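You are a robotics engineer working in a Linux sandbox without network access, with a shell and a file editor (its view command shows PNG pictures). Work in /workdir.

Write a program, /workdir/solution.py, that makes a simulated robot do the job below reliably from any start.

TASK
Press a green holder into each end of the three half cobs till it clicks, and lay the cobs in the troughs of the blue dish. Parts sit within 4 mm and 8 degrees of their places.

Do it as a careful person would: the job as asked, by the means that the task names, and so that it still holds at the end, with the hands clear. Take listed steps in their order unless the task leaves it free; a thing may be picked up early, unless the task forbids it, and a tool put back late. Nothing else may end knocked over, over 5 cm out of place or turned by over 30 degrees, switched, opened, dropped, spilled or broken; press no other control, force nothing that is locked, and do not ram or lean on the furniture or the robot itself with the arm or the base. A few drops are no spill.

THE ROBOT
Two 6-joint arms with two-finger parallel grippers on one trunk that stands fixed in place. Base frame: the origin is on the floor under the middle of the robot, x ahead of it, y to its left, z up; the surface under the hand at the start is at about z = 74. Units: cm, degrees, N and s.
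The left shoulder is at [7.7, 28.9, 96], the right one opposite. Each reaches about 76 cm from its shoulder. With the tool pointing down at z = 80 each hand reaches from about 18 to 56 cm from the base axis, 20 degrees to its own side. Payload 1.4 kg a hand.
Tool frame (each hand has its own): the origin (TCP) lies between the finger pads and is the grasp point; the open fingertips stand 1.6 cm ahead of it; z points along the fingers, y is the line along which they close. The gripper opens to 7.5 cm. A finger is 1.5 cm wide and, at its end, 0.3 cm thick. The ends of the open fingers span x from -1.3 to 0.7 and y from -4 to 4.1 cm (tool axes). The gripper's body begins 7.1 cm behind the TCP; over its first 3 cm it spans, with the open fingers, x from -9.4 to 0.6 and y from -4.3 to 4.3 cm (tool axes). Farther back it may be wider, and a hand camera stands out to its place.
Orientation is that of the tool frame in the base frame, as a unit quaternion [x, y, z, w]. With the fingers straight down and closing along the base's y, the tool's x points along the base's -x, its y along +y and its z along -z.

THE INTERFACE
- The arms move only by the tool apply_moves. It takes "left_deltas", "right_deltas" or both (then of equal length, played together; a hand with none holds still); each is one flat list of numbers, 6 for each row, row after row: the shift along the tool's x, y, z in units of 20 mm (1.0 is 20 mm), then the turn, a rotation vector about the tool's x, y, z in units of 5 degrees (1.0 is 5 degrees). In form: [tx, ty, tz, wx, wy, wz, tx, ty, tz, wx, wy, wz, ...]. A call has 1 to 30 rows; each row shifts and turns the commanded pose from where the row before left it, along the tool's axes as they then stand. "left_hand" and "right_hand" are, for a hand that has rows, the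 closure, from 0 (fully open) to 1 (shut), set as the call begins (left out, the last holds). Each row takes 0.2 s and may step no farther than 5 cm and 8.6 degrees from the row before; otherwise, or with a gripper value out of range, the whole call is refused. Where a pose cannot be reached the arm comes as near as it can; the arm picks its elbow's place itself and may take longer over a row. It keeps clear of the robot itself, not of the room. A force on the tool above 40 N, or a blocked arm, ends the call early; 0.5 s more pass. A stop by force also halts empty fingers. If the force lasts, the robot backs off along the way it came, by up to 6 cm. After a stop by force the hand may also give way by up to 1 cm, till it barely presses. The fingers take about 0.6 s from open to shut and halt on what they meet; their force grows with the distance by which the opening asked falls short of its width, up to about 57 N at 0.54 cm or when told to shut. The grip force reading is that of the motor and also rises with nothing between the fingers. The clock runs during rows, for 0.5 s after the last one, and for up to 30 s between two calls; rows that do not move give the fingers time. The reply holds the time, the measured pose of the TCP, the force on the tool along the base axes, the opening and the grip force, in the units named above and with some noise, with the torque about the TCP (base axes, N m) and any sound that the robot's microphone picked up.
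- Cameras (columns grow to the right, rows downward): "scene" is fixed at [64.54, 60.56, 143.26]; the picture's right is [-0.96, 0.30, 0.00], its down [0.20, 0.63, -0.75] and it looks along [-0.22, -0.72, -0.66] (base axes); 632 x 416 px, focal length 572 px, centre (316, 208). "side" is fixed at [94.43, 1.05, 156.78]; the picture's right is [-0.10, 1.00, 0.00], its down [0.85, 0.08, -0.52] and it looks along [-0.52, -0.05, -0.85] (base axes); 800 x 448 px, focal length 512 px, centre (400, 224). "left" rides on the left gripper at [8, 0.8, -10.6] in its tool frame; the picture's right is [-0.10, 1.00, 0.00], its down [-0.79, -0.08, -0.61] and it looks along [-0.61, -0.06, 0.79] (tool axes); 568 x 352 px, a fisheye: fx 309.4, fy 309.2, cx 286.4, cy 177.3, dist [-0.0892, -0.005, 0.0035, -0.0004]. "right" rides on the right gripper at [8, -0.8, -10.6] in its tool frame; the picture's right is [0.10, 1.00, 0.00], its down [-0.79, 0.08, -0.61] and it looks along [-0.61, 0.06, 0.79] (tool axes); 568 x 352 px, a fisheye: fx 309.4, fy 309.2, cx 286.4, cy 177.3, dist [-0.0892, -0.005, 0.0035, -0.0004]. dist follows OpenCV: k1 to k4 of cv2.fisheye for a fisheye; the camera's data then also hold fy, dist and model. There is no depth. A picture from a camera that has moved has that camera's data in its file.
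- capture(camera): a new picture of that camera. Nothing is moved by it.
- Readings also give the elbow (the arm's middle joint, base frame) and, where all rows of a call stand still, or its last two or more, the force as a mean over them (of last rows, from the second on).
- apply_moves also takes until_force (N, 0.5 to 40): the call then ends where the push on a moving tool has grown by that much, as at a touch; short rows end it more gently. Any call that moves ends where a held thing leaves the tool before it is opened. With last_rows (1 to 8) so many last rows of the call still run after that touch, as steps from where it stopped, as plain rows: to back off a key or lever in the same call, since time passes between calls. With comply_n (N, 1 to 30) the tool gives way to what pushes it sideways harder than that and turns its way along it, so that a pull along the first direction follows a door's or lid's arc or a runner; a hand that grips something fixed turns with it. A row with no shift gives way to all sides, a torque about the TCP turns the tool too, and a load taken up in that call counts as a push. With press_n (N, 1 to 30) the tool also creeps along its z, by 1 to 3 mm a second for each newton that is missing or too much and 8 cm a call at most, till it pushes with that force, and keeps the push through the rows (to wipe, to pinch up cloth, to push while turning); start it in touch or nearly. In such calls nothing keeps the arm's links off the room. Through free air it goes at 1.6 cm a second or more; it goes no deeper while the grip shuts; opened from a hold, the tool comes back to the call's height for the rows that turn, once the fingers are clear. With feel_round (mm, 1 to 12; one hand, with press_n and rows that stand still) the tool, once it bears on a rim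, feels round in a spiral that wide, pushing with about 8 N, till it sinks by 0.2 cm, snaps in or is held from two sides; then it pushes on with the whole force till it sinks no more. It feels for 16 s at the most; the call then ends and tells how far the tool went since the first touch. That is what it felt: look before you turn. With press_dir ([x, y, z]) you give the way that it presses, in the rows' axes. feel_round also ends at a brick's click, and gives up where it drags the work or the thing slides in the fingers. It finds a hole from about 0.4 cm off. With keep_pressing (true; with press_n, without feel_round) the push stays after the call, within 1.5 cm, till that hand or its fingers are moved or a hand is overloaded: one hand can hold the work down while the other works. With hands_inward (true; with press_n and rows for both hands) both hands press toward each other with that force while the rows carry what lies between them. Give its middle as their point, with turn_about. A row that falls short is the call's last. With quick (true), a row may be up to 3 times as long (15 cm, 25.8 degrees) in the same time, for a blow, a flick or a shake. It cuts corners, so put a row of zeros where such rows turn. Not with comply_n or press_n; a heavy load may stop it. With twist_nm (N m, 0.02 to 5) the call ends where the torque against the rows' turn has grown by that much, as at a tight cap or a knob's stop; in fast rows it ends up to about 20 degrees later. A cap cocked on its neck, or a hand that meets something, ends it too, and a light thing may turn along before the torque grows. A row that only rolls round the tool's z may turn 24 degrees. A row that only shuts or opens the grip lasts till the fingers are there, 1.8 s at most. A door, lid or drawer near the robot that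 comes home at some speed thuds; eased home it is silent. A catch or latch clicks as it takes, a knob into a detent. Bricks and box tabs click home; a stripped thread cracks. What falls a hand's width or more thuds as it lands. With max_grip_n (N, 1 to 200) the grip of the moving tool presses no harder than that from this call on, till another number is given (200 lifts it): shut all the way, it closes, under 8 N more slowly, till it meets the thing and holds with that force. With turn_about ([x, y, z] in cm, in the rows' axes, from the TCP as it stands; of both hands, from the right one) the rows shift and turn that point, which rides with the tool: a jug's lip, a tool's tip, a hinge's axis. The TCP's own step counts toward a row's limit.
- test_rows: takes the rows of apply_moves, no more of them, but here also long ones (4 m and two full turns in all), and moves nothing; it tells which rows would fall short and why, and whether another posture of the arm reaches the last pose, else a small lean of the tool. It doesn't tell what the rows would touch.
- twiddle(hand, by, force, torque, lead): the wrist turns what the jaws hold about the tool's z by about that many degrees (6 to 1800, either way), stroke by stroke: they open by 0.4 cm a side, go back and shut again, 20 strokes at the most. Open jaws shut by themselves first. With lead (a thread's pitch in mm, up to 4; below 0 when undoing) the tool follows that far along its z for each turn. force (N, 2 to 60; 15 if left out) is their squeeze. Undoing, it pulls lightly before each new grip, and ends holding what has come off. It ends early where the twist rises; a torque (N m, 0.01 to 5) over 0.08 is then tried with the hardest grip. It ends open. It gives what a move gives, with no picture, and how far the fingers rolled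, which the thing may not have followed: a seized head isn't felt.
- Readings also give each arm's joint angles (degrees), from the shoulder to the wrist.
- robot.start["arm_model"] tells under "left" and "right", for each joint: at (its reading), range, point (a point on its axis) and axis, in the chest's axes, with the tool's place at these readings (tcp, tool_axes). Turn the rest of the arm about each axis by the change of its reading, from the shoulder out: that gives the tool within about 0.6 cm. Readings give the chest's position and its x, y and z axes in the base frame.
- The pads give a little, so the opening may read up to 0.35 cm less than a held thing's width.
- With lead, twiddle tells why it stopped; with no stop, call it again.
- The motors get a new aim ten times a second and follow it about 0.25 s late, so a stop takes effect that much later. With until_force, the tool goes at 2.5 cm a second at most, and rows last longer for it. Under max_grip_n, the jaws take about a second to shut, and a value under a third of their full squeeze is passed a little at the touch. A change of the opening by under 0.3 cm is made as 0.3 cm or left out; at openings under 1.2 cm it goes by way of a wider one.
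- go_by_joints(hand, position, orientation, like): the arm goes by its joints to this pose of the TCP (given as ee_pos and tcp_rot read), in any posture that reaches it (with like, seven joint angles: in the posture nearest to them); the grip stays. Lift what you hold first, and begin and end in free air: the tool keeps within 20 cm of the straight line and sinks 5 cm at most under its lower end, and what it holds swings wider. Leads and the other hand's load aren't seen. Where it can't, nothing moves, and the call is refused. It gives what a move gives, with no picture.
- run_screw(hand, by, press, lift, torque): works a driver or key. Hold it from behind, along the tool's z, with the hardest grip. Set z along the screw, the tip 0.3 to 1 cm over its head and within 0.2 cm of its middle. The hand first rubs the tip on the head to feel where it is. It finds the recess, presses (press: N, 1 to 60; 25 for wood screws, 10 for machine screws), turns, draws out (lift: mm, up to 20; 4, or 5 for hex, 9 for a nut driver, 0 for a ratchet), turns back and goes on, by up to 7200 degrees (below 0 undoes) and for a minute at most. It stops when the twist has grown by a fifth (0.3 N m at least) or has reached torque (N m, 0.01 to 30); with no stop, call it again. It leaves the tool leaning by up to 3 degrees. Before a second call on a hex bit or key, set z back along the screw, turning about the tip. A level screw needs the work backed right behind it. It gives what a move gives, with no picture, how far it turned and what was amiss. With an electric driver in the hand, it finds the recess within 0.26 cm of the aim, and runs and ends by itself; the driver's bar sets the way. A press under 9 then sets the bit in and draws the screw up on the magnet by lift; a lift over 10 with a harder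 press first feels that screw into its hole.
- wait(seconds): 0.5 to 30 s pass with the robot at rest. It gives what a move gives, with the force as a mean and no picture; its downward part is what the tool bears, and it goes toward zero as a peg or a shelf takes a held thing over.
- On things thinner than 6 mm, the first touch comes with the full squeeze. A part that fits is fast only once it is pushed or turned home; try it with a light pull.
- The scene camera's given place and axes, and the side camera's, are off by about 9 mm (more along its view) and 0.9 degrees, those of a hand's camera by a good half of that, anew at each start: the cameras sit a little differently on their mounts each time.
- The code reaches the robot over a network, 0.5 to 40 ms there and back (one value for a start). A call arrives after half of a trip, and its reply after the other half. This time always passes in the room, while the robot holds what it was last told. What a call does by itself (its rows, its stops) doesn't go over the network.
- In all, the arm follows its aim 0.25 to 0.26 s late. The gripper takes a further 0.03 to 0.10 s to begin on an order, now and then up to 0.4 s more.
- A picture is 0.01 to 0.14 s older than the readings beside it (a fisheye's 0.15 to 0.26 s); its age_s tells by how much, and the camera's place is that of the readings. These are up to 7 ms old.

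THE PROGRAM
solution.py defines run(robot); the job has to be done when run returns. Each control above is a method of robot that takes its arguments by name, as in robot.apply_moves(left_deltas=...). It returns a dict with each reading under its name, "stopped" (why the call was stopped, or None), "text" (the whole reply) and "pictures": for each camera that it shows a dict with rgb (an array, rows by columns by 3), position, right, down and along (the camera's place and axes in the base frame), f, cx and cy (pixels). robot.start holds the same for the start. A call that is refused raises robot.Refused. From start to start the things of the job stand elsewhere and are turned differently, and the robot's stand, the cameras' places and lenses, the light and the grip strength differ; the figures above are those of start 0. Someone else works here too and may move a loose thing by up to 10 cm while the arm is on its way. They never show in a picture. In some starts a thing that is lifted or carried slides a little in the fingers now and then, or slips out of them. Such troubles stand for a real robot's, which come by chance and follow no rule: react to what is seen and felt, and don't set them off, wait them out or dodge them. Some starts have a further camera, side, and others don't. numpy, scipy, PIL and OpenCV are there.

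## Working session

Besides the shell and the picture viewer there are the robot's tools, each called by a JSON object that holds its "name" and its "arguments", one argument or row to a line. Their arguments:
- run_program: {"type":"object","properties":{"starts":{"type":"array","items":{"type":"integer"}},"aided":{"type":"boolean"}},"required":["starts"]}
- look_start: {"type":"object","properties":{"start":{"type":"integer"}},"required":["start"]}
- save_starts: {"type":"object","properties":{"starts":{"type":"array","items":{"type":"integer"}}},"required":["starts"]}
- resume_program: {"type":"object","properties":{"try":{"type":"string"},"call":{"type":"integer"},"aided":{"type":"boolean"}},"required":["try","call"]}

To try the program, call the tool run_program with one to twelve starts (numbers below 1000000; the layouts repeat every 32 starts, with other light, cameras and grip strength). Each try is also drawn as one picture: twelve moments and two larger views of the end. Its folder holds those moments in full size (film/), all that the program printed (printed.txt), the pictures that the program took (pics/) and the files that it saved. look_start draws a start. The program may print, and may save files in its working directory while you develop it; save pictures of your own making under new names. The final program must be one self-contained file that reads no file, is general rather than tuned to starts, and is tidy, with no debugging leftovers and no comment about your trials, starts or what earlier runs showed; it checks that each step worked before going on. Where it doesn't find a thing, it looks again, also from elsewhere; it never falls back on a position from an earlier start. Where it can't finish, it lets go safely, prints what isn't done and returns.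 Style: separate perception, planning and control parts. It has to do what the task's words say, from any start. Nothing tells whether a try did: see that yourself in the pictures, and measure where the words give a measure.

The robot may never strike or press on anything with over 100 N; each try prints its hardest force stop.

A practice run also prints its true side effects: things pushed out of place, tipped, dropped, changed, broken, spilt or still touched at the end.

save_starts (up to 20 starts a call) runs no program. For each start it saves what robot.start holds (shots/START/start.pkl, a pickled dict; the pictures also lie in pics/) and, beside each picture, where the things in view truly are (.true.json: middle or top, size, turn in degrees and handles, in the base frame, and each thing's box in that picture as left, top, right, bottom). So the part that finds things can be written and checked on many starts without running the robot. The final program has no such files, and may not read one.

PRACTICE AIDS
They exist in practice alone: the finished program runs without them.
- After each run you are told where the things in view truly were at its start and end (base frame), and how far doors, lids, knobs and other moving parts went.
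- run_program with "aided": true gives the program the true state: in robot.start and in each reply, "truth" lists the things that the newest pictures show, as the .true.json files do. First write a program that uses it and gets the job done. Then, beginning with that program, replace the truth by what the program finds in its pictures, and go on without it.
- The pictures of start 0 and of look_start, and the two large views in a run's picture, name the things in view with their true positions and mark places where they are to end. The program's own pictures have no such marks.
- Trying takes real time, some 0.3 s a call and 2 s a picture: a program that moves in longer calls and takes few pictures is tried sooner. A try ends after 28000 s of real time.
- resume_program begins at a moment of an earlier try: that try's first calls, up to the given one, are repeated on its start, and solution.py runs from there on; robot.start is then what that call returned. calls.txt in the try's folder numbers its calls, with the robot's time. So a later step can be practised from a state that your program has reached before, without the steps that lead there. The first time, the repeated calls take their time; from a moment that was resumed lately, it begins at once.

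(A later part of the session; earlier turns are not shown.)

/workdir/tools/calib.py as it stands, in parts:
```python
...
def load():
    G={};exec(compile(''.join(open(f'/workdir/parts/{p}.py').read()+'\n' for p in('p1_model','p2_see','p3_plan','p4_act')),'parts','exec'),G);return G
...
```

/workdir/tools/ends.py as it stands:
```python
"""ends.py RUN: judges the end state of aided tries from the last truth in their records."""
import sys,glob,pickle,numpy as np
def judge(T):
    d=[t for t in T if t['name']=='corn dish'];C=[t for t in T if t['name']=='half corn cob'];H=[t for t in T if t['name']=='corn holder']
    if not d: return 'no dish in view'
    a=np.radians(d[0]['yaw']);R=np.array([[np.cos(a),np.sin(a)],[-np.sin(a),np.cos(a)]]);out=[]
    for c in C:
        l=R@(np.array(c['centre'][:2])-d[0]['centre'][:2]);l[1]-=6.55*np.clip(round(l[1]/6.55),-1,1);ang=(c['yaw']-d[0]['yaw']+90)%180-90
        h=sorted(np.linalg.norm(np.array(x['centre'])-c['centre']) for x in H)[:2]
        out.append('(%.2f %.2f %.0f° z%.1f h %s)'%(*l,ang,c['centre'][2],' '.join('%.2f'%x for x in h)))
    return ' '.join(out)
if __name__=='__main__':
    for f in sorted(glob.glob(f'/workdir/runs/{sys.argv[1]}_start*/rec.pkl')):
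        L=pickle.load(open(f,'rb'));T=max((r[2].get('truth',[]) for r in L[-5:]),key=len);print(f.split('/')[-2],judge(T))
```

{"name": "run_program", "arguments": {
  "starts": [111,207,64,65,66,67,68,69,70,71],
  "aided": true
}}

```text
start 111: the program ran to its end; ended at 902 s after 554 calls; force stops 0; side effects: none; picture: runs/027_start111/film.png
truly, at the start (base frame, cm): corn dish middle [59.2, -6.0, 75.0], turned -133.0 degrees; half corn cob middle [60.4, 19.6, 76.2], turned -141.0 degrees; half corn cob middle [49.4, 8.8, 76.2], turned -150.0 degrees; half corn cob middle [33.0, -11.2, 76.2], turned -179.0 degrees; corn holder middle [73.2, 11.7, 74.9], turned -86.0 degrees; corn holder middle [66.0, 9.5, 74.9], turned -38.0 degrees; corn holder middle [72.9, -0.3, 74.9], turned -130.0 degrees; corn holder middle [42.3, -8.1, 74.9], turned -33.0 degrees; corn holder middle [42.8, -18.9, 74.9], turned 34.0 degrees; corn holder middle [53.4, -22.8, 74.9], turned 57.0 degrees; crooked bamboo piece middle [26.7, -20.4, 75.0], turned -45.0 degrees; zigzag bamboo piece middle [34.9, -29.9, 75.0], turned -133.0 degrees; hooked bamboo piece middle [17.5, -23.9, 75.0], turned -131.0 degrees; tee bamboo piece middle [24.0, -32.2, 75.0], turned -47.0 degrees; long bamboo piece middle [12.2, -33.2, 75.0], turned -132.0 degrees; thick bamboo piece middle [32.2, -40.4, 75.0], turned 41.0 degrees
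truly, at the end (base frame, cm): corn dish middle [59.2, -5.9, 75.0], turned -133.0 degrees; half corn cob middle [64.1, -10.5, 77.0], turned 47.0 degrees; half corn cob middle [59.0, -6.0, 77.0], turned -133.0 degrees; half corn cob middle [54.4, -1.5, 76.9], turned -133.0 degrees; corn holder middle [59.9, -15.1, 76.9], turned -43.0 degrees; corn holder middle [63.3, -1.4, 76.9], turned 137.0 degrees; corn holder middle [50.2, -6.0, 76.9], turned -43.0 degrees; corn holder middle [54.8, -10.5, 76.9], turned -43.0 degrees; corn holder middle [58.6, 3.1, 76.9], turned -43.0 degrees; corn holder middle [68.3, -5.9, 77.0], turned -43.0 degrees; zigzag bamboo piece middle [34.9, -29.9, 75.0], turned -133.0 degrees; tee bamboo piece middle [24.0, -32.2, 75.0], turned -47.0 degrees; thick bamboo piece middle [32.2, -40.4, 75.0], turned 41.0 degrees; crooked bamboo piece middle [26.7, -20.4, 75.0], turned -45.0 degrees; hooked bamboo piece middle [17.5, -23.9, 75.0], turned -131.0 degrees; long bamboo piece middle [12.2, -33.2, 75.0], turned -132.0 degrees
cpu 77 snaps 6 ['Done.']

start 207: the program ran to its end; ended at 947 s after 580 calls; force stops 0; side effects: none; picture: runs/027_start207/film.png
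truly, at the start (base frame, cm): corn dish middle [59.2, -6.0, 75.0], turned -133.0 degrees; half corn cob middle [60.4, 19.6, 76.2], turned -141.0 degrees; half corn cob middle [49.4, 8.8, 76.2], turned -150.0 degrees; half corn cob middle [33.0, -11.2, 76.2], turned -179.0 degrees; corn holder middle [73.2, 11.7, 74.9], turned -86.0 degrees; corn holder middle [66.0, 9.5, 74.9], turned -38.0 degrees; corn holder middle [72.9, -0.3, 74.9], turned -130.0 degrees; corn holder middle [42.3, -8.1, 74.9], turned -33.0 degrees; corn holder middle [42.8, -18.9, 74.9], turned 34.0 degrees; corn holder middle [53.4, -22.8, 74.9], turned 57.0 degrees; crooked bamboo piece middle [26.7, -20.4, 75.0], turned -45.0 degrees; zigzag bamboo piece middle [34.9, -29.9, 75.0], turned -133.0 degrees; hooked bamboo piece middle [17.5, -23.9, 75.0], turned -131.0 degrees; tee bamboo piece middle [24.0, -32.2, 75.0], turned -47.0 degrees; thick bamboo piece middle [32.2, -40.4, 75.0], turned 41.0 degrees; long bamboo piece middle [12.2, -33.2, 75.0], turned -132.0 degrees
truly, at the end (base frame, cm): corn dish middle [58.8, -5.6, 75.0], turned -131.0 degrees; half corn cob middle [54.0, -1.3, 76.9], turned -131.0 degrees; half corn cob middle [58.9, -5.7, 76.9], turned -131.0 degrees; half corn cob middle [63.9, -10.0, 77.0], turned -131.0 degrees; corn holder middle [59.9, -14.7, 77.0], turned -41.0 degrees; corn holder middle [63.0, -1.0, 76.9], turned -41.0 degrees; corn holder middle [54.8, -10.4, 76.9], turned -41.0 degrees; corn holder middle [68.0, -5.3, 77.0], turned -41.0 degrees; corn holder middle [58.1, 3.4, 76.9], turned -41.0 degrees; corn holder middle [49.9, -5.9, 76.9], turned -41.0 degrees; zigzag bamboo piece middle [34.9, -29.9, 75.0], turned -133.0 degrees; tee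 bamboo piece middle [24.0, -32.2, 75.0], turned -47.0 degrees; thick bamboo piece middle [32.2, -40.4, 75.0], turned 41.0 degrees; crooked bamboo piece middle [26.7, -20.4, 75.0], turned -45.0 degrees; hooked bamboo piece middle [17.5, -23.9, 75.0], turned -131.0 degrees; long bamboo piece middle [12.2, -33.2, 75.0], turned -132.0 degrees
cpu 112 snaps 6 ['Trouble: a cob is not where it was', 'Done.']

start 64: the program ran to its end; ended at 743 s after 455 calls; force stops 0; side effects: none; picture: runs/027_start64/film.png
truly, at the start (base frame, cm): corn dish middle [52.3, -9.2, 75.0], turned -138.0 degrees; half corn cob middle [54.2, 15.4, 76.2], turned -163.0 degrees; half corn cob middle [39.1, -0.3, 76.2], turned -131.0 degrees; half corn cob middle [29.1, -11.1, 76.2], turned -72.0 degrees; corn holder middle [46.5, 7.9, 74.9], turned -121.0 degrees; corn holder middle [63.3, 2.4, 74.9], turned -92.0 degrees; corn holder middle [74.4, -1.6, 74.9], turned -121.0 degrees; corn holder middle [44.9, -20.5, 74.9], turned -25.0 degrees; corn holder middle [36.4, -27.7, 74.9], turned 5.0 degrees; corn holder middle [40.0, -32.0, 74.9], turned 56.0 degrees; crooked bamboo piece middle [19.6, -27.5, 75.0], turned -45.0 degrees; zigzag bamboo piece middle [27.8, -37.0, 75.0], turned -133.0 degrees; tee bamboo piece middle [17.0, -39.3, 75.0], turned -47.0 degrees; thick bamboo piece middle [25.1, -47.4, 75.0], turned 41.0 degrees; leaflet middle [66.6, -29.2, 87.3], turned -137.0 degrees
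truly, at the end (base frame, cm): corn dish middle [52.3, -9.2, 75.0], turned -138.0 degrees; half corn cob middle [47.8, -4.3, 77.0], turned -137.0 degrees; half corn cob middle [56.8, -14.2, 77.0], turned -138.0 degrees; half corn cob middle [52.3, -9.3, 76.9], turned -138.0 degrees; corn holder middle [52.2, -18.4, 77.0], turned -48.0 degrees; corn holder middle [61.4, -10.0, 77.0], turned 132.0 degrees; corn holder middle [43.2, -8.5, 77.0], turned 133.0 degrees; corn holder middle [56.9, -5.1, 76.9], turned 132.0 degrees; corn holder middle [47.7, -13.5, 76.9], turned -48.0 degrees; corn holder middle [52.4, -0.1, 77.0], turned -47.0 degrees; zigzag bamboo piece middle [27.8, -37.0, 75.0], turned -133.0 degrees; crooked bamboo piece middle [19.6, -27.5, 75.0], turned -45.0 degrees; thick bamboo piece middle [25.1, -47.4, 75.0], turned 41.0 degrees; tee bamboo piece middle [17.0, -39.3, 75.0], turned -47.0 degrees; hooked bamboo piece middle [10.5, -31.0, 75.0], turned -131.0 degrees; leaflet middle [66.6, -29.2, 87.3], turned -137.0 degrees
cpu 38 snaps 6 ['Done.']

start 65: the program ran to its end; ended at 780 s after 516 calls; force stops 0; side effects: none; picture: runs/027_start65/film.png
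truly, at the start (base frame, cm): corn dish middle [55.8, -0.6, 75.0], turned -127.0 degrees; half corn cob middle [57.4, 22.5, 76.2], turned 30.0 degrees; half corn cob middle [41.5, 10.3, 76.2], turned -135.0 degrees; half corn cob middle [34.6, -4.5, 76.2], turned 35.0 degrees; corn holder middle [62.1, 16.6, 74.9], turned -108.0 degrees; corn holder middle [65.8, 9.1, 74.9], turned -34.0 degrees; corn holder middle [75.7, 10.2, 74.9], turned -176.0 degrees; corn holder middle [50.9, -13.3, 74.9], turned -53.0 degrees; corn holder middle [33.8, -14.3, 74.9], turned 53.0 degrees; corn holder middle [41.3, -10.5, 74.9], turned 55.0 degrees; crooked bamboo piece middle [23.1, -16.9, 75.0], turned -45.0 degrees; zigzag bamboo piece middle [31.3, -26.4, 75.0], turned -133.0 degrees; tee bamboo piece middle [20.5, -28.7, 75.0], turned -47.0 degrees; hooked bamboo piece middle [14.0, -20.4, 75.0], turned -131.0 degrees; thick bamboo piece middle [28.6, -36.8, 75.0], turned 41.0 degrees; iron frame middle [14.5, -44.2, 74.9], turned -135.0 degrees
truly, at the end (base frame, cm): corn dish middle [55.8, -0.6, 75.0], turned -127.0 degrees; half corn cob middle [50.5, 3.4, 76.9], turned 53.0 degrees; half corn cob middle [61.0, -4.6, 76.9], turned -127.0 degrees; half corn cob middle [55.9, -0.7, 77.0], turned 53.0 degrees; corn holder middle [57.3, -9.5, 76.9], turned -37.0 degrees; corn holder middle [46.8, -1.6, 76.9], turned 143.0 degrees; corn holder middle [59.6, 4.2, 77.0], turned 143.0 degrees; corn holder middle [54.3, 8.3, 76.9], turned -37.0 degrees; corn holder middle [64.8, 0.3, 76.9], turned 143.0 degrees; corn holder middle [52.1, -5.6, 77.0], turned -37.0 degrees; zigzag bamboo piece middle [31.3, -26.4, 75.0], turned -133.0 degrees; thick bamboo piece middle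 [28.6, -36.8, 75.0], turned 41.0 degrees; tee bamboo piece middle [20.5, -28.7, 75.0], turned -47.0 degrees; crooked bamboo piece middle [23.1, -16.9, 75.0], turned -45.0 degrees; hooked bamboo piece middle [14.0, -20.4, 75.0], turned -131.0 degrees; leaflet middle [30.2, -59.9, 87.3], turned -135.0 degrees
cpu 42 snaps 6 ['Trouble: something is in the way of the left hand', 'Done.']

start 66: the program ran to its end; ended at 867 s after 532 calls; force stops 0; side effects: none; picture: runs/027_start66/film.png
truly, at the start (base frame, cm): corn dish middle [51.8, -11.7, 75.0], turned -135.0 degrees; half corn cob middle [56.2, 13.9, 76.2], turned 91.0 degrees; half corn cob middle [42.4, 2.9, 76.2], turned -113.0 degrees; half corn cob middle [30.6, -9.3, 76.2], turned 49.0 degrees; corn holder middle [65.8, 6.0, 74.9], turned -114.0 degrees; corn holder middle [59.6, -1.4, 74.9], turned -65.0 degrees; corn holder middle [72.3, -1.8, 74.9], turned -144.0 degrees; corn holder middle [37.1, -15.9, 74.9], turned -24.0 degrees; corn holder middle [32.9, -28.9, 74.9], turned 45.0 degrees; corn holder middle [45.6, -28.0, 74.9], turned 52.0 degrees; crooked bamboo piece middle [19.6, -27.5, 75.0], turned -45.0 degrees; zigzag bamboo piece middle [27.8, -37.0, 75.0], turned -133.0 degrees; tee bamboo piece middle [17.0, -39.3, 75.0], turned -47.0 degrees; thick bamboo piece middle [25.1, -47.4, 75.0], turned 41.0 degrees; leaflet middle [69.4, -26.1, 87.3], turned -135.0 degrees; iron frame middle [11.0, -54.8, 74.9], turned -135.0 degrees
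truly, at the end (base frame, cm): corn dish middle [50.9, -11.6, 75.0], turned -131.0 degrees; half corn cob middle [46.0, -7.2, 76.9], turned -131.0 degrees; half corn cob middle [55.8, -15.9, 76.9], turned -131.0 degrees; half corn cob middle [50.8, -11.6, 76.9], turned 49.0 degrees; corn holder middle [59.9, -11.2, 76.9], turned -41.0 degrees; corn holder middle [41.9, -11.9, 76.9], turned 139.0 degrees; corn holder middle [50.0, -2.5, 76.9], turned -41.0 degrees; corn holder middle [51.8, -20.6, 76.9], turned -41.0 degrees; corn holder middle [46.7, -16.3, 76.9], turned -41.0 degrees; corn holder middle [54.8, -6.9, 76.9], turned -41.0 degrees; zigzag bamboo piece middle [27.8, -37.0, 75.0], turned -133.0 degrees; crooked bamboo piece middle [19.6, -27.5, 75.0], turned -45.0 degrees; tee bamboo piece middle [17.0, -39.3, 75.0], turned -47.0 degrees; thick bamboo piece middle [25.1, -47.4, 75.0], turned 41.0 degrees; leaflet middle [69.4, -26.1, 87.3], turned -135.0 degrees; iron frame middle [11.0, -54.8, 74.9], turned -135.0 degrees
cpu 80 snaps 6 ['Trouble: a holder is not where it was', 'Trouble: stopped in row 6 (right hand): the held thing left the tool; ', 'Done.']

start 67: the program ran to its end; ended at 789 s after 505 calls; force stops 0; side effects: none; picture: runs/027_start67/film.png
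truly, at the start (base frame, cm): corn dish middle [53.3, -4.4, 75.0], turned -134.0 degrees; half corn cob middle [58.2, 24.1, 76.2], turned 0.0 degrees; half corn cob middle [47.1, 13.5, 76.2], turned -138.0 degrees; half corn cob middle [27.8, -4.3, 76.2], turned -152.0 degrees; corn holder middle [68.7, 15.1, 74.9], turned -114.0 degrees; corn holder middle [64.7, 0.5, 74.9], turned -59.0 degrees; corn holder middle [68.7, 7.1, 74.9], turned -158.0 degrees; corn holder middle [43.9, -9.3, 74.9], turned -43.0 degrees; corn holder middle [33.6, -18.0, 74.9], turned 35.0 degrees; corn holder middle [38.9, -22.8, 74.9], turned 91.0 degrees; leaflet middle [26.6, -63.4, 87.3], turned -135.0 degrees; thick bamboo piece middle [25.1, -40.4, 75.0], turned 41.0 degrees; zigzag bamboo piece middle [27.8, -29.9, 75.0], turned -133.0 degrees; tee bamboo piece middle [17.0, -32.2, 75.0], turned -47.0 degrees; iron frame middle [11.0, -47.7, 74.9], turned -135.0 degrees; crooked bamboo piece middle [19.6, -20.4, 75.0], turned -45.0 degrees
truly, at the end (base frame, cm): corn dish middle [53.3, -4.4, 75.0], turned -134.0 degrees; half corn cob middle [53.3, -4.4, 76.9], turned -133.0 degrees; half corn cob middle [58.0, -8.9, 77.0], turned -135.0 degrees; half corn cob middle [48.4, 0.0, 76.9], turned 46.0 degrees; corn holder middle [62.5, -4.6, 76.9], turned 134.0 degrees; corn holder middle [49.0, -9.0, 76.9], turned -43.0 degrees; corn holder middle [53.6, -13.3, 76.9], turned -45.0 degrees; corn holder middle [44.1, -4.5, 76.9], turned 136.0 degrees; corn holder middle [57.5, 0.1, 76.9], turned 137.0 degrees; corn holder middle [52.7, 4.5, 76.9], turned 136.0 degrees; zigzag bamboo piece middle [27.8, -29.9, 75.0], turned -133.0 degrees; thick bamboo piece middle [25.1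, -40.4, 75.0], turned 41.0 degrees; crooked bamboo piece middle [19.6, -20.4, 75.0], turned -45.0 degrees; tee bamboo piece middle [17.0, -32.2, 75.0], turned -47.0 degrees; iron frame middle [11.0, -47.7, 74.9], turned -135.0 degrees; leaflet middle [26.6, -63.4, 87.3], turned -135.0 degrees
cpu 43 snaps 6 ['Done.']

start 68: the program ran to its end; ended at 811 s after 503 calls; force stops 0; side effects: none; picture: runs/027_start68/film.png
truly, at the start (base frame, cm): corn dish middle [54.1, -2.0, 75.0], turned -136.0 degrees; half corn cob middle [57.1, 21.9, 76.2], turned -178.0 degrees; half corn cob middle [43.0, 10.9, 76.2], turned -141.0 degrees; half corn cob middle [26.0, -9.6, 76.2], turned 129.0 degrees; corn holder middle [68.5, 14.3, 74.9], turned -124.0 degrees; corn holder middle [64.5, 9.1, 74.9], turned -53.0 degrees; corn holder middle [72.1, 6.6, 74.9], turned -139.0 degrees; corn holder middle [37.5, -10.8, 74.9], turned -21.0 degrees; corn holder middle [37.6, -22.4, 74.9], turned 43.0 degrees; corn holder middle [47.0, -19.0, 74.9], turned 74.0 degrees; crooked bamboo piece middle [19.6, -20.4, 75.0], turned -45.0 degrees; zigzag bamboo piece middle [27.8, -29.9, 75.0], turned -133.0 degrees; tee bamboo piece middle [17.0, -32.2, 75.0], turned -47.0 degrees; thick bamboo piece middle [25.1, -40.4, 75.0], turned 41.0 degrees; leaflet middle [67.5, -21.4, 87.3], turned -137.0 degrees; iron frame middle [11.0, -47.7, 74.9], turned -135.0 degrees
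truly, at the end (base frame, cm): corn dish middle [54.1, -2.0, 75.0], turned -136.0 degrees; half corn cob middle [49.5, 2.6, 76.9], turned -136.0 degrees; half corn cob middle [58.6, -6.9, 76.9], turned -136.0 degrees; half corn cob middle [54.1, -2.1, 76.9], turned 44.0 degrees; corn holder middle [58.5, 2.2, 76.9], turned 134.0 degrees; corn holder middle [63.1, -2.6, 76.9], turned -46.0 degrees; corn holder middle [54.1, -11.2, 76.9], turned -46.0 degrees; corn holder middle [49.6, -6.5, 76.9], turned -46.0 degrees; corn holder middle [54.0, 6.9, 76.9], turned -46.0 degrees; corn holder middle [45.1, -1.7, 76.9], turned 134.0 degrees; zigzag bamboo piece middle [27.8, -29.9, 75.0], turned -133.0 degrees; thick bamboo piece middle [25.1, -40.4, 75.0], turned 41.0 degrees; crooked bamboo piece middle [19.6, -20.4, 75.0], turned -45.0 degrees; tee bamboo piece middle [17.0, -32.2, 75.0], turned -47.0 degrees; leaflet middle [67.5, -21.4, 87.3], turned -137.0 degrees; leaflet middle [26.6, -63.4, 87.3], turned -135.0 degrees
cpu 48 snaps 6 ['Trouble: a holder is not where it was', 'Done.']

start 69: the program ran to its end; ended at 934 s after 638 calls; force stops 0; side effects: none; picture: runs/027_start69/film.png
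truly, at the start (base frame, cm): corn dish middle [56.8, -1.6, 75.0], turned -135.0 degrees; half corn cob middle [57.8, 24.0, 76.2], turned 46.0 degrees; half corn cob middle [45.0, 14.7, 76.2], turned -129.0 degrees; half corn cob middle [29.2, -3.7, 76.2], turned -49.0 degrees; corn holder middle [68.0, 19.1, 74.9], turned -119.0 degrees; corn holder middle [65.4, 7.6, 74.9], turned -62.0 degrees; corn holder middle [75.6, 14.2, 74.9], turned -148.0 degrees; corn holder middle [42.1, -7.7, 74.9], turned -14.0 degrees; corn holder middle [33.7, -15.8, 74.9], turned 24.0 degrees; corn holder middle [45.1, -21.8, 74.9], turned 66.0 degrees; crooked bamboo piece middle [23.1, -16.9, 75.0], turned -45.0 degrees; zigzag bamboo piece middle [31.3, -26.4, 75.0], turned -133.0 degrees; tee bamboo piece middle [20.5, -28.7, 75.0], turned -47.0 degrees; hooked bamboo piece middle [14.0, -20.4, 75.0], turned -131.0 degrees; thick bamboo piece middle [28.6, -36.8, 75.0], turned 41.0 degrees; iron frame middle [14.5, -44.2, 74.9], turned -135.0 degrees
truly, at the end (base frame, cm): corn dish middle [56.8, -1.6, 75.0], turned -135.0 degrees; half corn cob middle [61.3, -6.4, 76.9], turned -135.0 degrees; half corn cob middle [51.9, 2.8, 76.9], turned -136.0 degrees; half corn cob middle [56.6, -1.7, 76.9], turned -135.0 degrees; corn holder middle [65.7, -1.9, 76.9], turned 135.0 degrees; corn holder middle [47.5, -1.5, 76.9], turned 134.0 degrees; corn holder middle [52.2, -6.1, 76.9], turned -45.0 degrees; corn holder middle [56.9, -10.8, 76.9], turned -45.0 degrees; corn holder middle [61.0, 2.6, 76.9], turned -45.0 degrees; corn holder middle [56.4, 7.1, 76.9], turned -46.0 degrees; zigzag bamboo piece middle [31.3, -26.4, 75.0], turned -133.0 degrees; thick bamboo piece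 middle [28.6, -36.8, 75.0], turned 41.0 degrees; tee bamboo piece middle [20.5, -28.7, 75.0], turned -47.0 degrees; crooked bamboo piece middle [23.1, -16.9, 75.0], turned -45.0 degrees; hooked bamboo piece middle [14.0, -20.4, 75.0], turned -131.0 degrees; leaflet middle [30.2, -59.9, 87.3], turned -135.0 degrees
cpu 43 snaps 6 ['Trouble: a holder is not where it was', 'Done.']

start 70: the program ran to its end; ended at 797 s after 507 calls; force stops 0; side effects: none; picture: runs/027_start70/film.png
truly, at the start (base frame, cm): corn dish middle [54.2, -10.1, 75.0], turned -128.0 degrees; half corn cob middle [54.2, 14.4, 76.2], turned 117.0 degrees; half corn cob middle [39.8, -0.8, 76.2], turned -138.0 degrees; half corn cob middle [30.2, -9.5, 76.2], turned -99.0 degrees; corn holder middle [65.4, 5.5, 74.9], turned -123.0 degrees; corn holder middle [59.5, 0.4, 74.9], turned -42.0 degrees; corn holder middle [71.9, 3.3, 74.9], turned -165.0 degrees; corn holder middle [42.8, -16.3, 74.9], turned -38.0 degrees; corn holder middle [31.5, -26.6, 74.9], turned -4.0 degrees; corn holder middle [40.9, -30.3, 74.9], turned 51.0 degrees; crooked bamboo piece middle [19.6, -27.5, 75.0], turned -45.0 degrees; zigzag bamboo piece middle [27.8, -37.0, 75.0], turned -133.0 degrees; tee bamboo piece middle [17.0, -39.3, 75.0], turned -47.0 degrees; hooked bamboo piece middle [10.5, -31.0, 75.0], turned -131.0 degrees; leaflet middle [69.1, -28.1, 87.3], turned -135.0 degrees; thick bamboo piece middle [25.1, -47.4, 75.0], turned 41.0 degrees
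truly, at the end (base frame, cm): corn dish middle [54.2, -10.1, 75.0], turned -128.0 degrees; half corn cob middle [54.1, -10.1, 76.9], turned 52.0 degrees; half corn cob middle [59.4, -14.1, 76.9], turned -128.0 degrees; half corn cob middle [48.8, -6.1, 76.9], turned -128.0 degrees; corn holder middle [55.6, -19.0, 76.9], turned -38.0 degrees; corn holder middle [57.9, -5.1, 76.9], turned 142.0 degrees; corn holder middle [63.2, -9.2, 76.9], turned -38.0 degrees; corn holder middle [50.3, -15.0, 76.9], turned -38.0 degrees; corn holder middle [52.6, -1.2, 76.9], turned 142.0 degrees; corn holder middle [45.0, -11.1, 76.9], turned -38.0 degrees; zigzag bamboo piece middle [27.8, -37.0, 75.0], turned -133.0 degrees; crooked bamboo piece middle [19.6, -27.5, 75.0], turned -45.0 degrees; tee bamboo piece middle [17.0, -39.3, 75.0], turned -47.0 degrees; thick bamboo piece middle [25.1, -47.4, 75.0], turned 41.0 degrees; hooked bamboo piece middle [10.5, -31.0, 75.0], turned -131.0 degrees; leaflet middle [69.1, -28.1, 87.3], turned -135.0 degrees
cpu 52 snaps 6 ['Trouble: stopped in row 8 (right hand): the held thing left the tool; ', 'Trouble: the right hand does not hold its cob', 'Done.']

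start 71: the program ran to its end; ended at 693 s after 450 calls; force stops 0; side effects: none; picture: runs/027_start71/film.png
truly, at the start (base frame, cm): corn dish middle [53.3, -1.4, 75.0], turned -126.0 degrees; half corn cob middle [56.1, 24.7, 76.2], turned 39.0 degrees; half corn cob middle [37.3, 8.0, 76.2], turned -126.0 degrees; half corn cob middle [28.7, -4.8, 76.2], turned -94.0 degrees; corn holder middle [63.4, 14.4, 74.9], turned -93.0 degrees; corn holder middle [62.1, 7.0, 74.9], turned -60.0 degrees; corn holder middle [68.2, 9.8, 74.9], turned -133.0 degrees; corn holder middle [37.5, -10.9, 74.9], turned -13.0 degrees; corn holder middle [47.2, -14.5, 74.9], turned 1.0 degrees; corn holder middle [37.5, -22.7, 74.9], turned 78.0 degrees; crooked bamboo piece middle [19.6, -20.4, 75.0], turned -45.0 degrees; zigzag bamboo piece middle [27.8, -29.9, 75.0], turned -133.0 degrees; tee bamboo piece middle [17.0, -32.2, 75.0], turned -47.0 degrees; thick bamboo piece middle [25.1, -40.4, 75.0], turned 41.0 degrees; leaflet middle [66.3, -22.3, 87.3], turned -134.0 degrees
truly, at the end (base frame, cm): corn dish middle [53.3, -1.4, 75.0], turned -126.0 degrees; half corn cob middle [48.0, 2.4, 76.9], turned 54.0 degrees; half corn cob middle [58.6, -5.3, 76.9], turned -127.0 degrees; half corn cob middle [53.2, -1.5, 77.0], turned -127.0 degrees; corn holder middle [49.5, -6.5, 76.9], turned -37.0 degrees; corn holder middle [57.0, 3.4, 76.9], turned 143.0 degrees; corn holder middle [44.4, -2.7, 76.9], turned 144.0 degrees; corn holder middle [54.9, -10.3, 76.9], turned -37.0 degrees; corn holder middle [51.7, 7.4, 76.9], turned 144.0 degrees; corn holder middle [62.4, -0.4, 76.9], turned 143.0 degrees; zigzag bamboo piece middle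 [27.8, -29.9, 75.0], turned -133.0 degrees; thick bamboo piece middle [25.1, -40.4, 75.0], turned 41.0 degrees; tee bamboo piece middle [17.0, -32.2, 75.0], turned -47.0 degrees; crooked bamboo piece middle [19.6, -20.4, 75.0], turned -45.0 degrees; leaflet middle [26.6, -63.4, 87.3], turned -135.0 degrees; iron frame middle [11.0, -47.7, 74.9], turned -135.0 degrees
cpu 37 snaps 6 ['Trouble: stopped in row 7 (right hand): the held thing left the tool; ', 'Done.']
```

```bash
cd /workdir && python3 tools/ends.py 027; for s in 65 66 70; do echo == $s; grep -n -B9 -A3 "^Trouble" runs/027_start$s/log.txt | cut -c1-170; done
```

```text
027_start111 (0.02 0.17 0° z77.0 h 6.23 6.23) (0.21 -0.08 0° z77.0 h 6.16 6.30) (0.06 0.04 0° z76.9 h 6.16 6.23)
027_start207 (-0.10 0.11 0° z76.9 h 6.16 6.24) (0.01 0.14 0° z76.9 h 6.24 6.24) (-0.03 0.19 0° z77.0 h 6.17 6.24)
027_start64 (0.07 -0.10 1° z77.0 h 6.23 6.23) (0.00 0.18 0° z77.0 h 6.23 6.23) (0.07 0.07 0° z76.9 h 6.23 6.23)
027_start65 (-0.00 -0.09 0° z76.9 h 6.20 6.22) (0.07 0.01 0° z76.9 h 6.14 6.20) (0.02 0.14 0° z77.0 h 6.14 6.20)
027_start66 (-0.11 -0.03 0° z76.9 h 6.17 6.24) (0.03 -0.03 0° z76.9 h 6.17 6.24) (0.07 -0.08 0° z76.9 h 6.17 6.24)
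027_start67 (0.00 0.00 1° z76.9 h 6.16 6.30) (-0.03 -0.04 -1° z77.0 h 6.22 6.22) (0.24 -0.03 0° z76.9 h 6.22 6.22)
027_start68 (0.11 0.05 0° z76.9 h 6.15 6.22) (0.17 0.10 0° z76.9 h 6.22 6.22) (0.07 0.07 0° z76.9 h 6.15 6.29)
027_start69 (0.21 0.03 0° z76.9 h 6.22 6.29) (0.35 -0.03 -1° z76.9 h 6.15 6.22) (0.21 -0.07 0° z76.9 h 6.15 6.22)
027_start70 (0.06 -0.08 0° z76.9 h 6.20 6.28) (-0.05 0.01 0° z76.9 h 6.20 6.20) (0.17 -0.17 0° z76.9 h 6.20 6.28)
027_start71 (0.04 0.03 0° z76.9 h 6.22 6.24) (0.04 0.03 -1° z76.9 h 6.20 6.22) (0.14 -0.02 -1° z77.0 h 6.20 6.22)
== 65
65-   held 252 cob m0.92 w4.47 [-0.4   0.84] t22.5  true-est [0.05 0.47 0.06] hole [0.9 2.9] other mnan
66-   held 253 holder m0.98 w1.69 [-0.35  1.1 ] t27.2  true-est [ 0.09  0.4  -0.  ] hole [-0.9 -2.4] other m0.89
67-   held 255 cob m0.93 w4.47 [-0.39  0.83] t22.6  true-est [0.07 0.46 0.03] hole [0.8 2.6] other mnan
68-   held 256 holder m0.98 w1.69 [-0.34  1.1 ] t27.3  true-est [ 0.08  0.43 -0.11] hole [1.2 2.7] other mnan
69-   ! 270 heard: snap
70-   push 0:-0.87(0.1,0.4) 0:-0.65(0.1,0.3) 0:-0.32(-0.0,0.2) 0:-0.05(0.0,0.1) 0:0.28(-0.0,-0.1) 0:0.46(0.0,-0.2) 0:0.55(-0.0,-0.3) 2:0.65 4:0.83 6:1.45 8:1.62 10:1.66 1
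71-275 t440 take L h19[67. 14.] slant40/open4.0/sc1.2
72-   lying 276 holder m1.00 v0.54  true-est [ 0.    0.52 -0.02] 
73-   settle 278 8 [-0.52  0.18 -0.67] [0. 0. 0. 0. 0. 0.]
74:Trouble: something is in the way of the left hand
75-286 t456 recover
76-291 t458 take L h19[67. 14.] slant40/open2.9/sc0.7
77-   lying 293 holder m1.00 v0.74  true-est [ 0.    0.53 -0.02] 
== 66
1-1 t0 survey
2-   things d10[ 51. -12.] c11[41.  3.] c12[30. -9.] c13[55. 14.] h14[ 37. -16.]v3.0 h15[59. -2.]v2.0 h16[ 32. -28.]v0.3 h17[64.  5.]v1.0 h18[70. -2.]v0.7 h19[ 45. -27.]v
3-40 t77 take R h15[59. -2.] slant0/open3.6/sc-0.0
4-   lying 41 holder m0.97 v0.22  true-est [ 1.09  0.02 -0.  ] 
5:Trouble: a holder is not where it was
6-42 t83 recover
7-46 t83 take R h17[64.  5.] slant42/open3.6/sc-2.2
8-   lying 47 holder m1.00 v1.27  true-est [ 1.05 -0.07  0.  ] 
--
69-   attach [-0.11  0.56] t0.0 w1.75 lean0 tip-0.09
70-262 t463 carry R
71-   lying 270 holder m0.98 v2.25  true-est [ 0.58  0.15 -0.  ] 
72-271 t476 take R c12[30. -9.] slant15/open6.6/sc3.2
73-   lying 272 cob m1.00   true-est [ 0.58  0.04 -0.03] 
74-   attach [-0.35  0.54] t15.1 w4.46 lean-0 tip1.04
75-   held 278 cob m0.83 w4.46 [-0.51  0.77] t16.2  true-est [ 0.41 -0.05  0.16] hole [4. 5.]
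76-279 t488 take L h19[ 34. -17.] slant27/open4.0/sc3.1
77-   ! 279 stopped in row 6 (right hand): the held thing left the tool; the commanded pose is now the measured one
78:Trouble: stopped in row 6 (right hand): the held thing left the tool; the commanded pose is now the measured one
79-280 t491 recover
80-285 t493 take R c12[ 28. -13.] slant15/open6.6/sc3.2
81-   lying 287 cob m1.00   true-est [0.62 0.08 0.05] 
== 70
58-225 t377 take L h16[60. -0.] slant-42/open3.6/sc1.5
59-   lying 227 holder m0.97 v6.80  true-est [-0.11 -0.1  -0.  ] 
60-   attach [0.02 0.96] t-42.4 w1.72 lean0 tip0.12
61-237 t396 carry L
62-   lying 247 holder m0.95 v7.01  true-est [-0.07  0.03 -0.  ] 
63-248 t413 take R c12[ 30. -10.] slant15/open6.6/sc3.2
64-   lying 249 cob m0.93   true-est [-0.16  0.18 -0.05] 
65-   attach [-0.3   0.65] t15.1 w4.47 lean-0 tip1.17
66-   ! 254 stopped in row 8 (right hand): the held thing left the tool; the commanded pose is now the measured one
67:Trouble: stopped in row 8 (right hand): the held thing left the tool; the commanded pose is now the measured one
68-255 t425 recover
69-260 t426 take R c13[ 37. -19.] slant15/open6.6/sc3.2
70-   lying 262 cob m0.92   true-est [-0.18  0.15  0.05] 
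71-   attach [-0.31  0.6 ] t15.2 w4.47 lean0 tip1.13
72-   held 268 cob m0.11 w4.07 [-0.31  0.6 ] t15.2  true-est [-0.21  0.01 -2.06] hole
73-269 t438 set_aside R
74-269 t438 carry R
75-   held 269 cob m0.11 w4.00 [-0.31  0.6 ] t15.2  true-est [-0.33  0.25 -2.2 ] hole
76:Trouble: the right hand does not hold its cob
77-270 t443 recover
78-275 t445 take R c13[ 39. -21.] slant15/open6.6/sc3.2
79-   lying 276 cob m0.99   true-est [-0.17  0.19  0.05] 
```

```bash
cd /workdir && grep -n -A6 " lay " runs/027_start69/log.txt | cut -c1-170; cat tools/lays.py; for r in 022 023 024 025 026 027; do python3 tools/ends.py $r; done | python3 -c "
import sys,re,numpy as np
A=[]
for l in sys.stdin:
    for m in re.finditer(r'\((\S+) (\S+) (\S+)° z(\S+)',l):
        v=[float(x) for x in m.groups()]
        if v[3]>76.7 and v[3]<77.2: A.append(v[:3]); 
        if v[3]>76.7 and np.hypot(*v[:2])>.27: print(l.split()[0],v)
A=np.array(A);print(len(A),A.mean(0),A.std(0))"
```

```text
54:209 t338 lay R
55-   held 210 cob m0.80 w4.46 [-0.38  0.86] t-30.2  true-est [-0.66 -0.05  0.08] hole
56-   lying 213 dish m0.92   true-est [-0.58  0.13 -0.02] 
57-   lying 225 cob m0.99   true-est [-0.54  0.1  -0.02] misfit 0.21 0.6
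58-226 t359 take R h15[ 35. -15.] slant0/open3.6/sc3.1
59-   lying 227 holder m0.98 v3.73  true-est [-0.54 -0.07 -0.01] 
60-   attach [-0.22  0.54] t-0.1 w1.73 lean-0 tip-0.10
--
94:352 t554 lay R
95-   held 353 cob m0.75 w4.46 [-0.45  1.14] t-30.4  true-est [-0.77 -0.09  0.19] hole
96-   lying 356 dish m0.91   true-est [-0.62  0.15 -0.03] 
97-   lying 366 cob m1.00   true-est [-0.61  0.22 -0.14] misfit 0.27 0.9
98-367 t570 take R h19[ 46. -21.] slant0/open3.6/sc3.0
99-   lying 368 holder m0.95 v0.85  true-est [-0.58 -0.06 -0.  ] 
100-   attach [-0.14  0.61] t0.2 w1.75 lean-0 tip-0.04
--
134:490 t770 lay L
135-   held 492 cob m0.76 w4.46 [-0.39  0.68] t15.8  true-est [-0.57  0.07 -0.03] hole
136-   lying 495 dish m0.70   true-est [-0.68  0.03 -0.04] 
137-   settle 497 6 [-0.04 -0.05  0.  ] [-0.1  0.1 -1.   0.2  0.4  0.1]
138-   lying 509 cob m1.00   true-est [-0.55  0.05 -0.13] misfit 0.29 1.3
139-510 t796 take R c11[53.  3.] slant30/open6.6/sc2.9
140-   lying 512 cob m1.00   true-est [-0.62  0.13 -0.14] misfit 0.28 1.3
--
143:520 t812 lay R
144-   held 521 cob m0.92 w4.44 [-0.18  1.04] t29.4  true-est [-0.76  0.08 -0.  ] hole
145-   lying 524 dish m1.00   true-est [-0.68  0.07 -0.03] 
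146-   lying 537 cob m0.99   true-est [-0.56  0.18 -0.09] misfit 0.61 0.8
147-538 t830 take R c11[52.  3.] slant30/open6.6/sc2.8
148-   lying 539 cob m0.98   true-est [-0.64  0.11 -0.1 ] misfit 0.50 1.1
149-   attach [-0.23  0.78] t30.0 w4.44 lean0 tip2.07
--
151:547 t840 lay R
152-   held 548 cob m0.91 w4.44 [-0.21  1.1 ] t29.6  true-est [-0.72  0.05  0.06] hole
153-   lying 551 dish m1.00   true-est [-0.72  0.07 -0.01] 
154-   lying 558 cob m0.99   true-est [-0.58  0.27 -0.21] misfit 0.56 0.9
155-559 t851 take R c11[53.  3.] slant30/open6.6/sc2.9
156-   lying 561 cob m0.99   true-est [-0.57  0.32 -0.21] misfit 0.58 0.9
157-   attach [-0.27  0.84] t30.0 w4.44 lean0 tip2.11
--
159:568 t862 lay R
160-   held 569 cob m0.92 w4.44 [-0.32  1.16] t29.7  true-est [-0.76  0.1   0.02] hole
161-   lying 572 dish m1.00   true-est [-0.7   0.08 -0.  ] 
162-   lying 583 cob m0.99   true-est [-0.6   0.2  -0.21] misfit 0.62 0.9
163-584 t877 take R c11[52.  3.] slant30/open6.6/sc2.9
164-   lying 585 cob m1.00   true-est [-0.56  0.23 -0.21] misfit 0.65 0.9
165-   attach [-0.22  0.74] t30.3 w4.44 lean0 tip2.04
--
167:592 t886 lay R
168-   held 593 cob m0.91 w4.44 [-0.23  1.07] t29.9  true-est [-0.77  0.09  0.03] hole
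169-   lying 596 dish m0.97   true-est [-0.72  0.08  0.02] 
170-   lying 609 cob m1.00   true-est [-0.67  0.18 -0.18] misfit 0.56 0.8
171-610 t904 take R c11[53.  3.] slant30/open6.6/sc2.9
172-   lying 611 cob m0.99   true-est [-0.61  0.22 -0.19] misfit 0.62 0.8
173-   attach [-0.15  0.73] t30.2 w4.44 lean-0 tip2.04
--
175:621 t916 lay R
176-   held 622 cob m0.92 w4.44 [-0.24  1.06] t30.0  true-est [-0.73  0.09  0.1 ] hole
177-   lying 625 dish m1.00   true-est [-0.72  0.08  0.03] 
178-   lying 632 cob m0.96   true-est [-0.77  0.07 -0.14] misfit 0.42 1.3
179-633 t927 review
180-Done.
"""True against estimated error of each laying."""
import glob,re,sys,pickle,numpy as np
R=[]
for f in sorted(glob.glob('/workdir/runs/*/log.txt')):
    if f.split('/')[-2][:3]<sys.argv[1]: continue
    L=None;lay=False
    for l in open(f):
        m=re.match(r'\d+ t\d+ (\w+)',l)
        if m: lay=m[1]=='lay'
        m=re.match(r'\s+lying (\d+) cob.*misfit (\S+) (\S+)',l)
        if m and lay:
            L=L or pickle.load(open(f.replace('log.txt','rec.pkl'),'rb'));n=int(m[1])
            e=[float(x) for x in re.search(r'\[(.*?)\]',l)[1].split()] if 'true-est' in l else None
            T=L[n][2].get('truth',[]);D=[t for k in range(n,0,-1) for t in L[k][2].get('truth',[]) if t['name']=='corn dish'][:1]
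            if not D or e is None: continue
            a=np.radians(D[0]['yaw']);Q=np.array([[np.cos(a),np.sin(a)],[-np.sin(a),np.cos(a)]])
            cs=[Q@(np.array(t['centre'][:2])-D[0]['centre'][:2]) for t in T if t['name']=='half corn cob' and t['centre'][2]>76.6]
            T0=[Q@(np.array(t['centre'][:2])-D[0]['centre'][:2]) for k in range(n-4,n-30,-1) for t in L[k][2].get('truth',[]) if t['name']=='half corn cob' and 76.6<t['centre'][2]<77.05]
            cs=[c for c in cs if sum(np.linalg.norm(c-o)<.3 for o in T0)<1] or cs
            if len(cs)==1:
                c=cs[0];c[1]-=6.55*round(c[1]/6.55);R.append((float(m[2]),*c,np.hypot(*c)))
R=np.array(R);R=R[np.argsort(-R[:,3])];np.set_printoptions(precision=2,suppress=True)
print(len(R),'rms',np.sqrt((R**2).mean(0)),'mean',R.mean(0));print(R[:12].T);print('est-true',np.std(R[:,0]-abs(R[:,1])),np.mean(R[:,0]-abs(R[:,1])), 'over .2:',(R[:,0]>.2).mean(),'over .28:',(R[:,0]>.28).mean())
022_start14 [-0.27, -0.15, 0.0, 76.9]
022_start31 [-0.3, 0.05, 0.0, 76.9]
022_start5 [9.19, 0.75, 73.0, 82.4]
022_start9 [0.29, -0.04, -1.0, 76.9]
023_start5 [0.28, 0.04, 0.0, 77.0]
025_start111 [16.52, -2.35, 67.0, 84.0]
025_start111 [0.42, 0.15, 0.0, 77.0]
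027_start69 [0.35, -0.03, -1.0, 76.9]
128 [ 0.02539062  0.01632813 -0.015625  ] [0.1241213  0.07944014 0.39497577]
```

```bash
cd /workdir && cat > tools/track.py <<'E'
import sys,pickle,numpy as np
np.set_printoptions(precision=2,suppress=True,linewidth=200)
L=pickle.load(open(f'/workdir/runs/{sys.argv[1]}/rec.pkl','rb'));arm=sys.argv[4];D=None
for n in range(0,int(sys.argv[3])+1):
    d=L[n][2];T=d.get('truth',[]);D=([t for t in T if t['name']=='corn dish'] or [D])[0]
    if n<int(sys.argv[2]): continue
    a=np.radians(D['yaw']);Q=np.array([[np.cos(a),np.sin(a),0],[-np.sin(a),np.cos(a),0],[0,0,1]])
    cs=sorted([Q@(np.array(t['centre'])-D['centre']) for t in T if t['name']=='half corn cob'],key=lambda c:c[1])
    print(n,L[n][0][:5],np.array(D['centre'][:2]),*cs,'|',*((Q@(np.array(d[arm+'_ee_pos'])-D['centre']),d[arm+'_opening'],Q@np.array(d[arm+'_wrist_force'])) if arm+'_opening' in d else ()))
E
python3 tools/track.py 027_start69 519 560 right
```

```text
519 captu [56.8 -1.6] [ 0.35 -6.58  6.1 ] [ 0.21 -0.07  1.9 ] [0.21 6.58 1.9 ] |
520 apply [56.8 -1.6] [ 0.14 -6.51  6.4 ] [ 0.21 -0.07  1.9 ] [0.21 6.58 1.9 ] | [ 0.4  -6.8   7.85] 4.44 [-1.98  0.   -2.  ]
521 captu [56.8 -1.6] [ 0.14 -6.51  6.4 ] [ 0.21 -0.07  1.9 ] [0.21 6.58 1.9 ] |
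522 captu [56.8 -1.6] [ 0.14 -6.51  6.4 ] [ 0.21 -0.07  1.9 ] [0.21 6.58 1.9 ] |
523 captu [56.8 -1.6] [ 0.14 -6.51  6.4 ] [ 0.21 -0.07  1.9 ] [0.21 6.58 1.9 ] |
524 captu [56.8 -1.6] [ 0.14 -6.51  6.4 ] [ 0.21 -0.07  1.9 ] [0.21 6.58 1.9 ] |
525 apply [56.8 -1.6] [ 0.14 -6.51  3.3 ] [ 0.21 -0.07  1.9 ] [0.21 6.58 1.9 ] | [ 0.42 -6.86  4.72] 4.44 [ 1.56  0.14 -0.8 ]
526 apply [56.8 -1.6] [-0.   -6.51  3.1 ] [ 0.21 -0.07  1.9 ] [0.21 6.58 1.9 ] | [ 0.32 -6.81  4.49] 4.44 [-0.21  0.64 -2.8 ]
527 apply [56.8 -1.6] [ 0.14 -6.51  2.9 ] [ 0.21 -0.07  1.9 ] [0.21 6.58 1.9 ] | [ 0.46 -6.88  4.35] 4.44 [-2.26  0.42 -1.7 ]
528 apply [56.8 -1.6] [ 0.14 -6.51  2.9 ] [ 0.21 -0.07  1.9 ] [0.21 6.58 1.9 ] | [ 0.4  -6.94  4.35] 4.44 [-2.26  0.57 -2.5 ]
529 apply [56.8 -1.6] [ 0.14 -6.51  3.  ] [ 0.21 -0.07  1.9 ] [0.21 6.58 1.9 ] | [ 0.41 -6.94  4.4 ] 4.44 [-2.26  0.85 -2.9 ]
530 apply [56.8 -1.6] [ 0.21 -6.58  3.1 ] [ 0.21 -0.07  1.9 ] [0.21 6.58 1.9 ] | [ 0.47 -6.94  4.49] 4.44 [-1.56  0.99 -1.9 ]
531 apply [56.8 -1.6] [-0.   -6.51  3.  ] [ 0.21 -0.07  1.9 ] [0.21 6.58 1.9 ] | [ 0.24 -6.99  4.43] 4.44 [-6.29  1.91 -2.  ]
532 apply [56.8 -1.6] [ 0.07 -6.43  2.6 ] [ 0.21 -0.07  1.9 ] [0.21 6.58 1.9 ] | [ 0.37 -6.9   4.02] 4.44 [ 1.84 -0.14 -2.2 ]
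533 apply [56.8 -1.6] [ 0.14 -6.51  2.6 ] [ 0.21 -0.07  1.9 ] [0.21 6.58 1.9 ] | [ 0.37 -6.88  3.94] 4.44 [ 1.34 -0.07 -1.5 ]
534 apply [56.8 -1.6] [ 0.35 -6.58  2.  ] [ 0.21 -0.07  1.9 ] [0.21 6.58 1.9 ] | [ 0.65 -6.9   3.33] 4.44 [0.28 0.28 0.2 ]
535 apply [56.8 -1.6] [ 0.35 -6.58  2.  ] [ 0.21 -0.07  1.9 ] [0.21 6.58 1.9 ] | [ 0.61 -6.9   3.36] 5.64 [ 0.28 -0.14 -1.1 ]
536 apply [56.8 -1.6] [ 0.35 -6.58  2.  ] [ 0.21 -0.07  1.9 ] [0.21 6.58 1.9 ] | [ 0.51 -6.87  7.69] 5.64 [ 0.35 -0.92 -0.4 ]
537 captu [56.8 -1.6] [ 0.35 -6.58  2.  ] [ 0.21 -0.07  1.9 ] [0.21 6.58 1.9 ] |
538 apply [56.8 -1.6] [ 0.35 -6.58  2.  ] [ 0.21 -0.07  1.9 ] [0.21 6.58 1.9 ] | [ 0.86 -6.87  7.8 ] 6.55 [-3.32  0.07  0.2 ]
539 captu [56.8 -1.6] [ 0.35 -6.58  2.  ] [ 0.21 -0.07  1.9 ] [0.21 6.58 1.9 ] |
540 apply [56.8 -1.6] [ 0.35 -6.58  2.  ] [ 0.21 -0.07  1.9 ] [0.21 6.58 1.9 ] | [ 0.64 -6.82  4.35] 6.55 [-4.45  0.21  1.5 ]
541 apply [56.8 -1.6] [ 0.35 -6.58  2.  ] [ 0.21 -0.07  1.9 ] [0.21 6.58 1.9 ] | [ 0.78 -6.85  4.09] 6.55 [ 1.34 -0.78  0.6 ]
542 apply [56.8 -1.6] [ 0.35 -6.58  2.  ] [ 0.21 -0.07  1.9 ] [0.21 6.58 1.9 ] | [ 0.73 -6.92  4.01] 6.55 [ 2.9  -0.49  0.  ]
543 apply [56.8 -1.6] [ 0.35 -6.58  2.  ] [ 0.21 -0.07  1.9 ] [0.21 6.58 1.9 ] | [ 0.69 -6.97  3.34] 6.55 [-0.28  0.28  1.2 ]
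544 apply [56.8 -1.6] [ 0.35 -6.58  2.  ] [ 0.21 -0.07  1.9 ] [0.21 6.58 1.9 ] | [ 0.68 -7.06  3.3 ] 4.44 [2.19 1.06 0.7 ]
545 apply [56.8 -1.6] [ 0.57 -6.65  6.  ] [ 0.21 -0.07  1.9 ] [0.21 6.58 1.9 ] | [ 0.89 -6.96  7.5 ] 4.44 [-1.27  0.28 -2.9 ]
546 captu [56.8 -1.6] [ 0.57 -6.65  6.  ] [ 0.21 -0.07  1.9 ] [0.21 6.58 1.9 ] |
547 apply [56.8 -1.6] [ 0.14 -6.51  6.7 ] [ 0.21 -0.07  1.9 ] [0.21 6.58 1.9 ] | [ 0.49 -6.89  8.13] 4.44 [ 0.64  0.07 -3.1 ]
548 captu [56.8 -1.6] [ 0.14 -6.51  6.7 ] [ 0.21 -0.07  1.9 ] [0.21 6.58 1.9 ] |
549 captu [56.8 -1.6] [ 0.14 -6.51  6.7 ] [ 0.21 -0.07  1.9 ] [0.21 6.58 1.9 ] |
550 captu [56.8 -1.6] [ 0.14 -6.51  6.7 ] [ 0.21 -0.07  1.9 ] [0.21 6.58 1.9 ] |
551 captu [56.8 -1.6] [ 0.14 -6.51  6.7 ] [ 0.21 -0.07  1.9 ] [0.21 6.58 1.9 ] |
552 apply [56.8 -1.6] [ 0.14 -6.51  3.3 ] [ 0.21 -0.07  1.9 ] [0.21 6.58 1.9 ] | [ 0.4  -6.89  4.76] 4.44 [-0.92 -0.35 -1.3 ]
553 apply [56.8 -1.6] [ 0.14 -6.51  3.2 ] [ 0.21 -0.07  1.9 ] [0.21 6.58 1.9 ] | [ 0.43 -6.87  4.56] 4.44 [ 8.63 -1.7  -1.6 ]
554 apply [56.8 -1.6] [-0.   -6.51  2.4 ] [ 0.21 -0.07  1.9 ] [0.21 6.58 1.9 ] | [ 0.36 -6.87  3.84] 4.44 [ 0.21  0.07 -2.2 ]
555 apply [56.8 -1.6] [ 0.21 -6.58  2.  ] [ 0.21 -0.07  1.9 ] [0.21 6.58 1.9 ] | [ 0.59 -6.99  3.3 ] 4.44 [ 7.5  -0.99 -0.7 ]
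556 apply [56.8 -1.6] [ 0.21 -6.58  1.9 ] [ 0.21 -0.07  1.9 ] [0.21 6.58 1.9 ] | [ 0.59 -6.99  3.33] 5.64 [-0.64 -0.07 -0.2 ]
557 apply [56.8 -1.6] [ 0.21 -6.58  1.9 ] [ 0.21 -0.07  1.9 ] [0.21 6.58 1.9 ] | [ 0.42 -6.88  7.78] 5.64 [-0.49 -0.35 -0.8 ]
558 captu [56.8 -1.6] [ 0.21 -6.58  1.9 ] [ 0.21 -0.07  1.9 ] [0.21 6.58 1.9 ] |
559 apply [56.8 -1.6] [ 0.21 -6.58  1.9 ] [ 0.21 -0.07  1.9 ] [0.21 6.58 1.9 ] | [ 0.42 -6.88  7.79] 5.64 [-1.2  -0.07 -0.7 ]
560 apply [56.8 -1.6] [ 0.21 -6.58  1.9 ] [ 0.21 -0.07  1.9 ] [0.21 6.58 1.9 ] | [ 0.64 -6.87  8.01] 6.65 [-1.34  0.64 -0.6 ]
```

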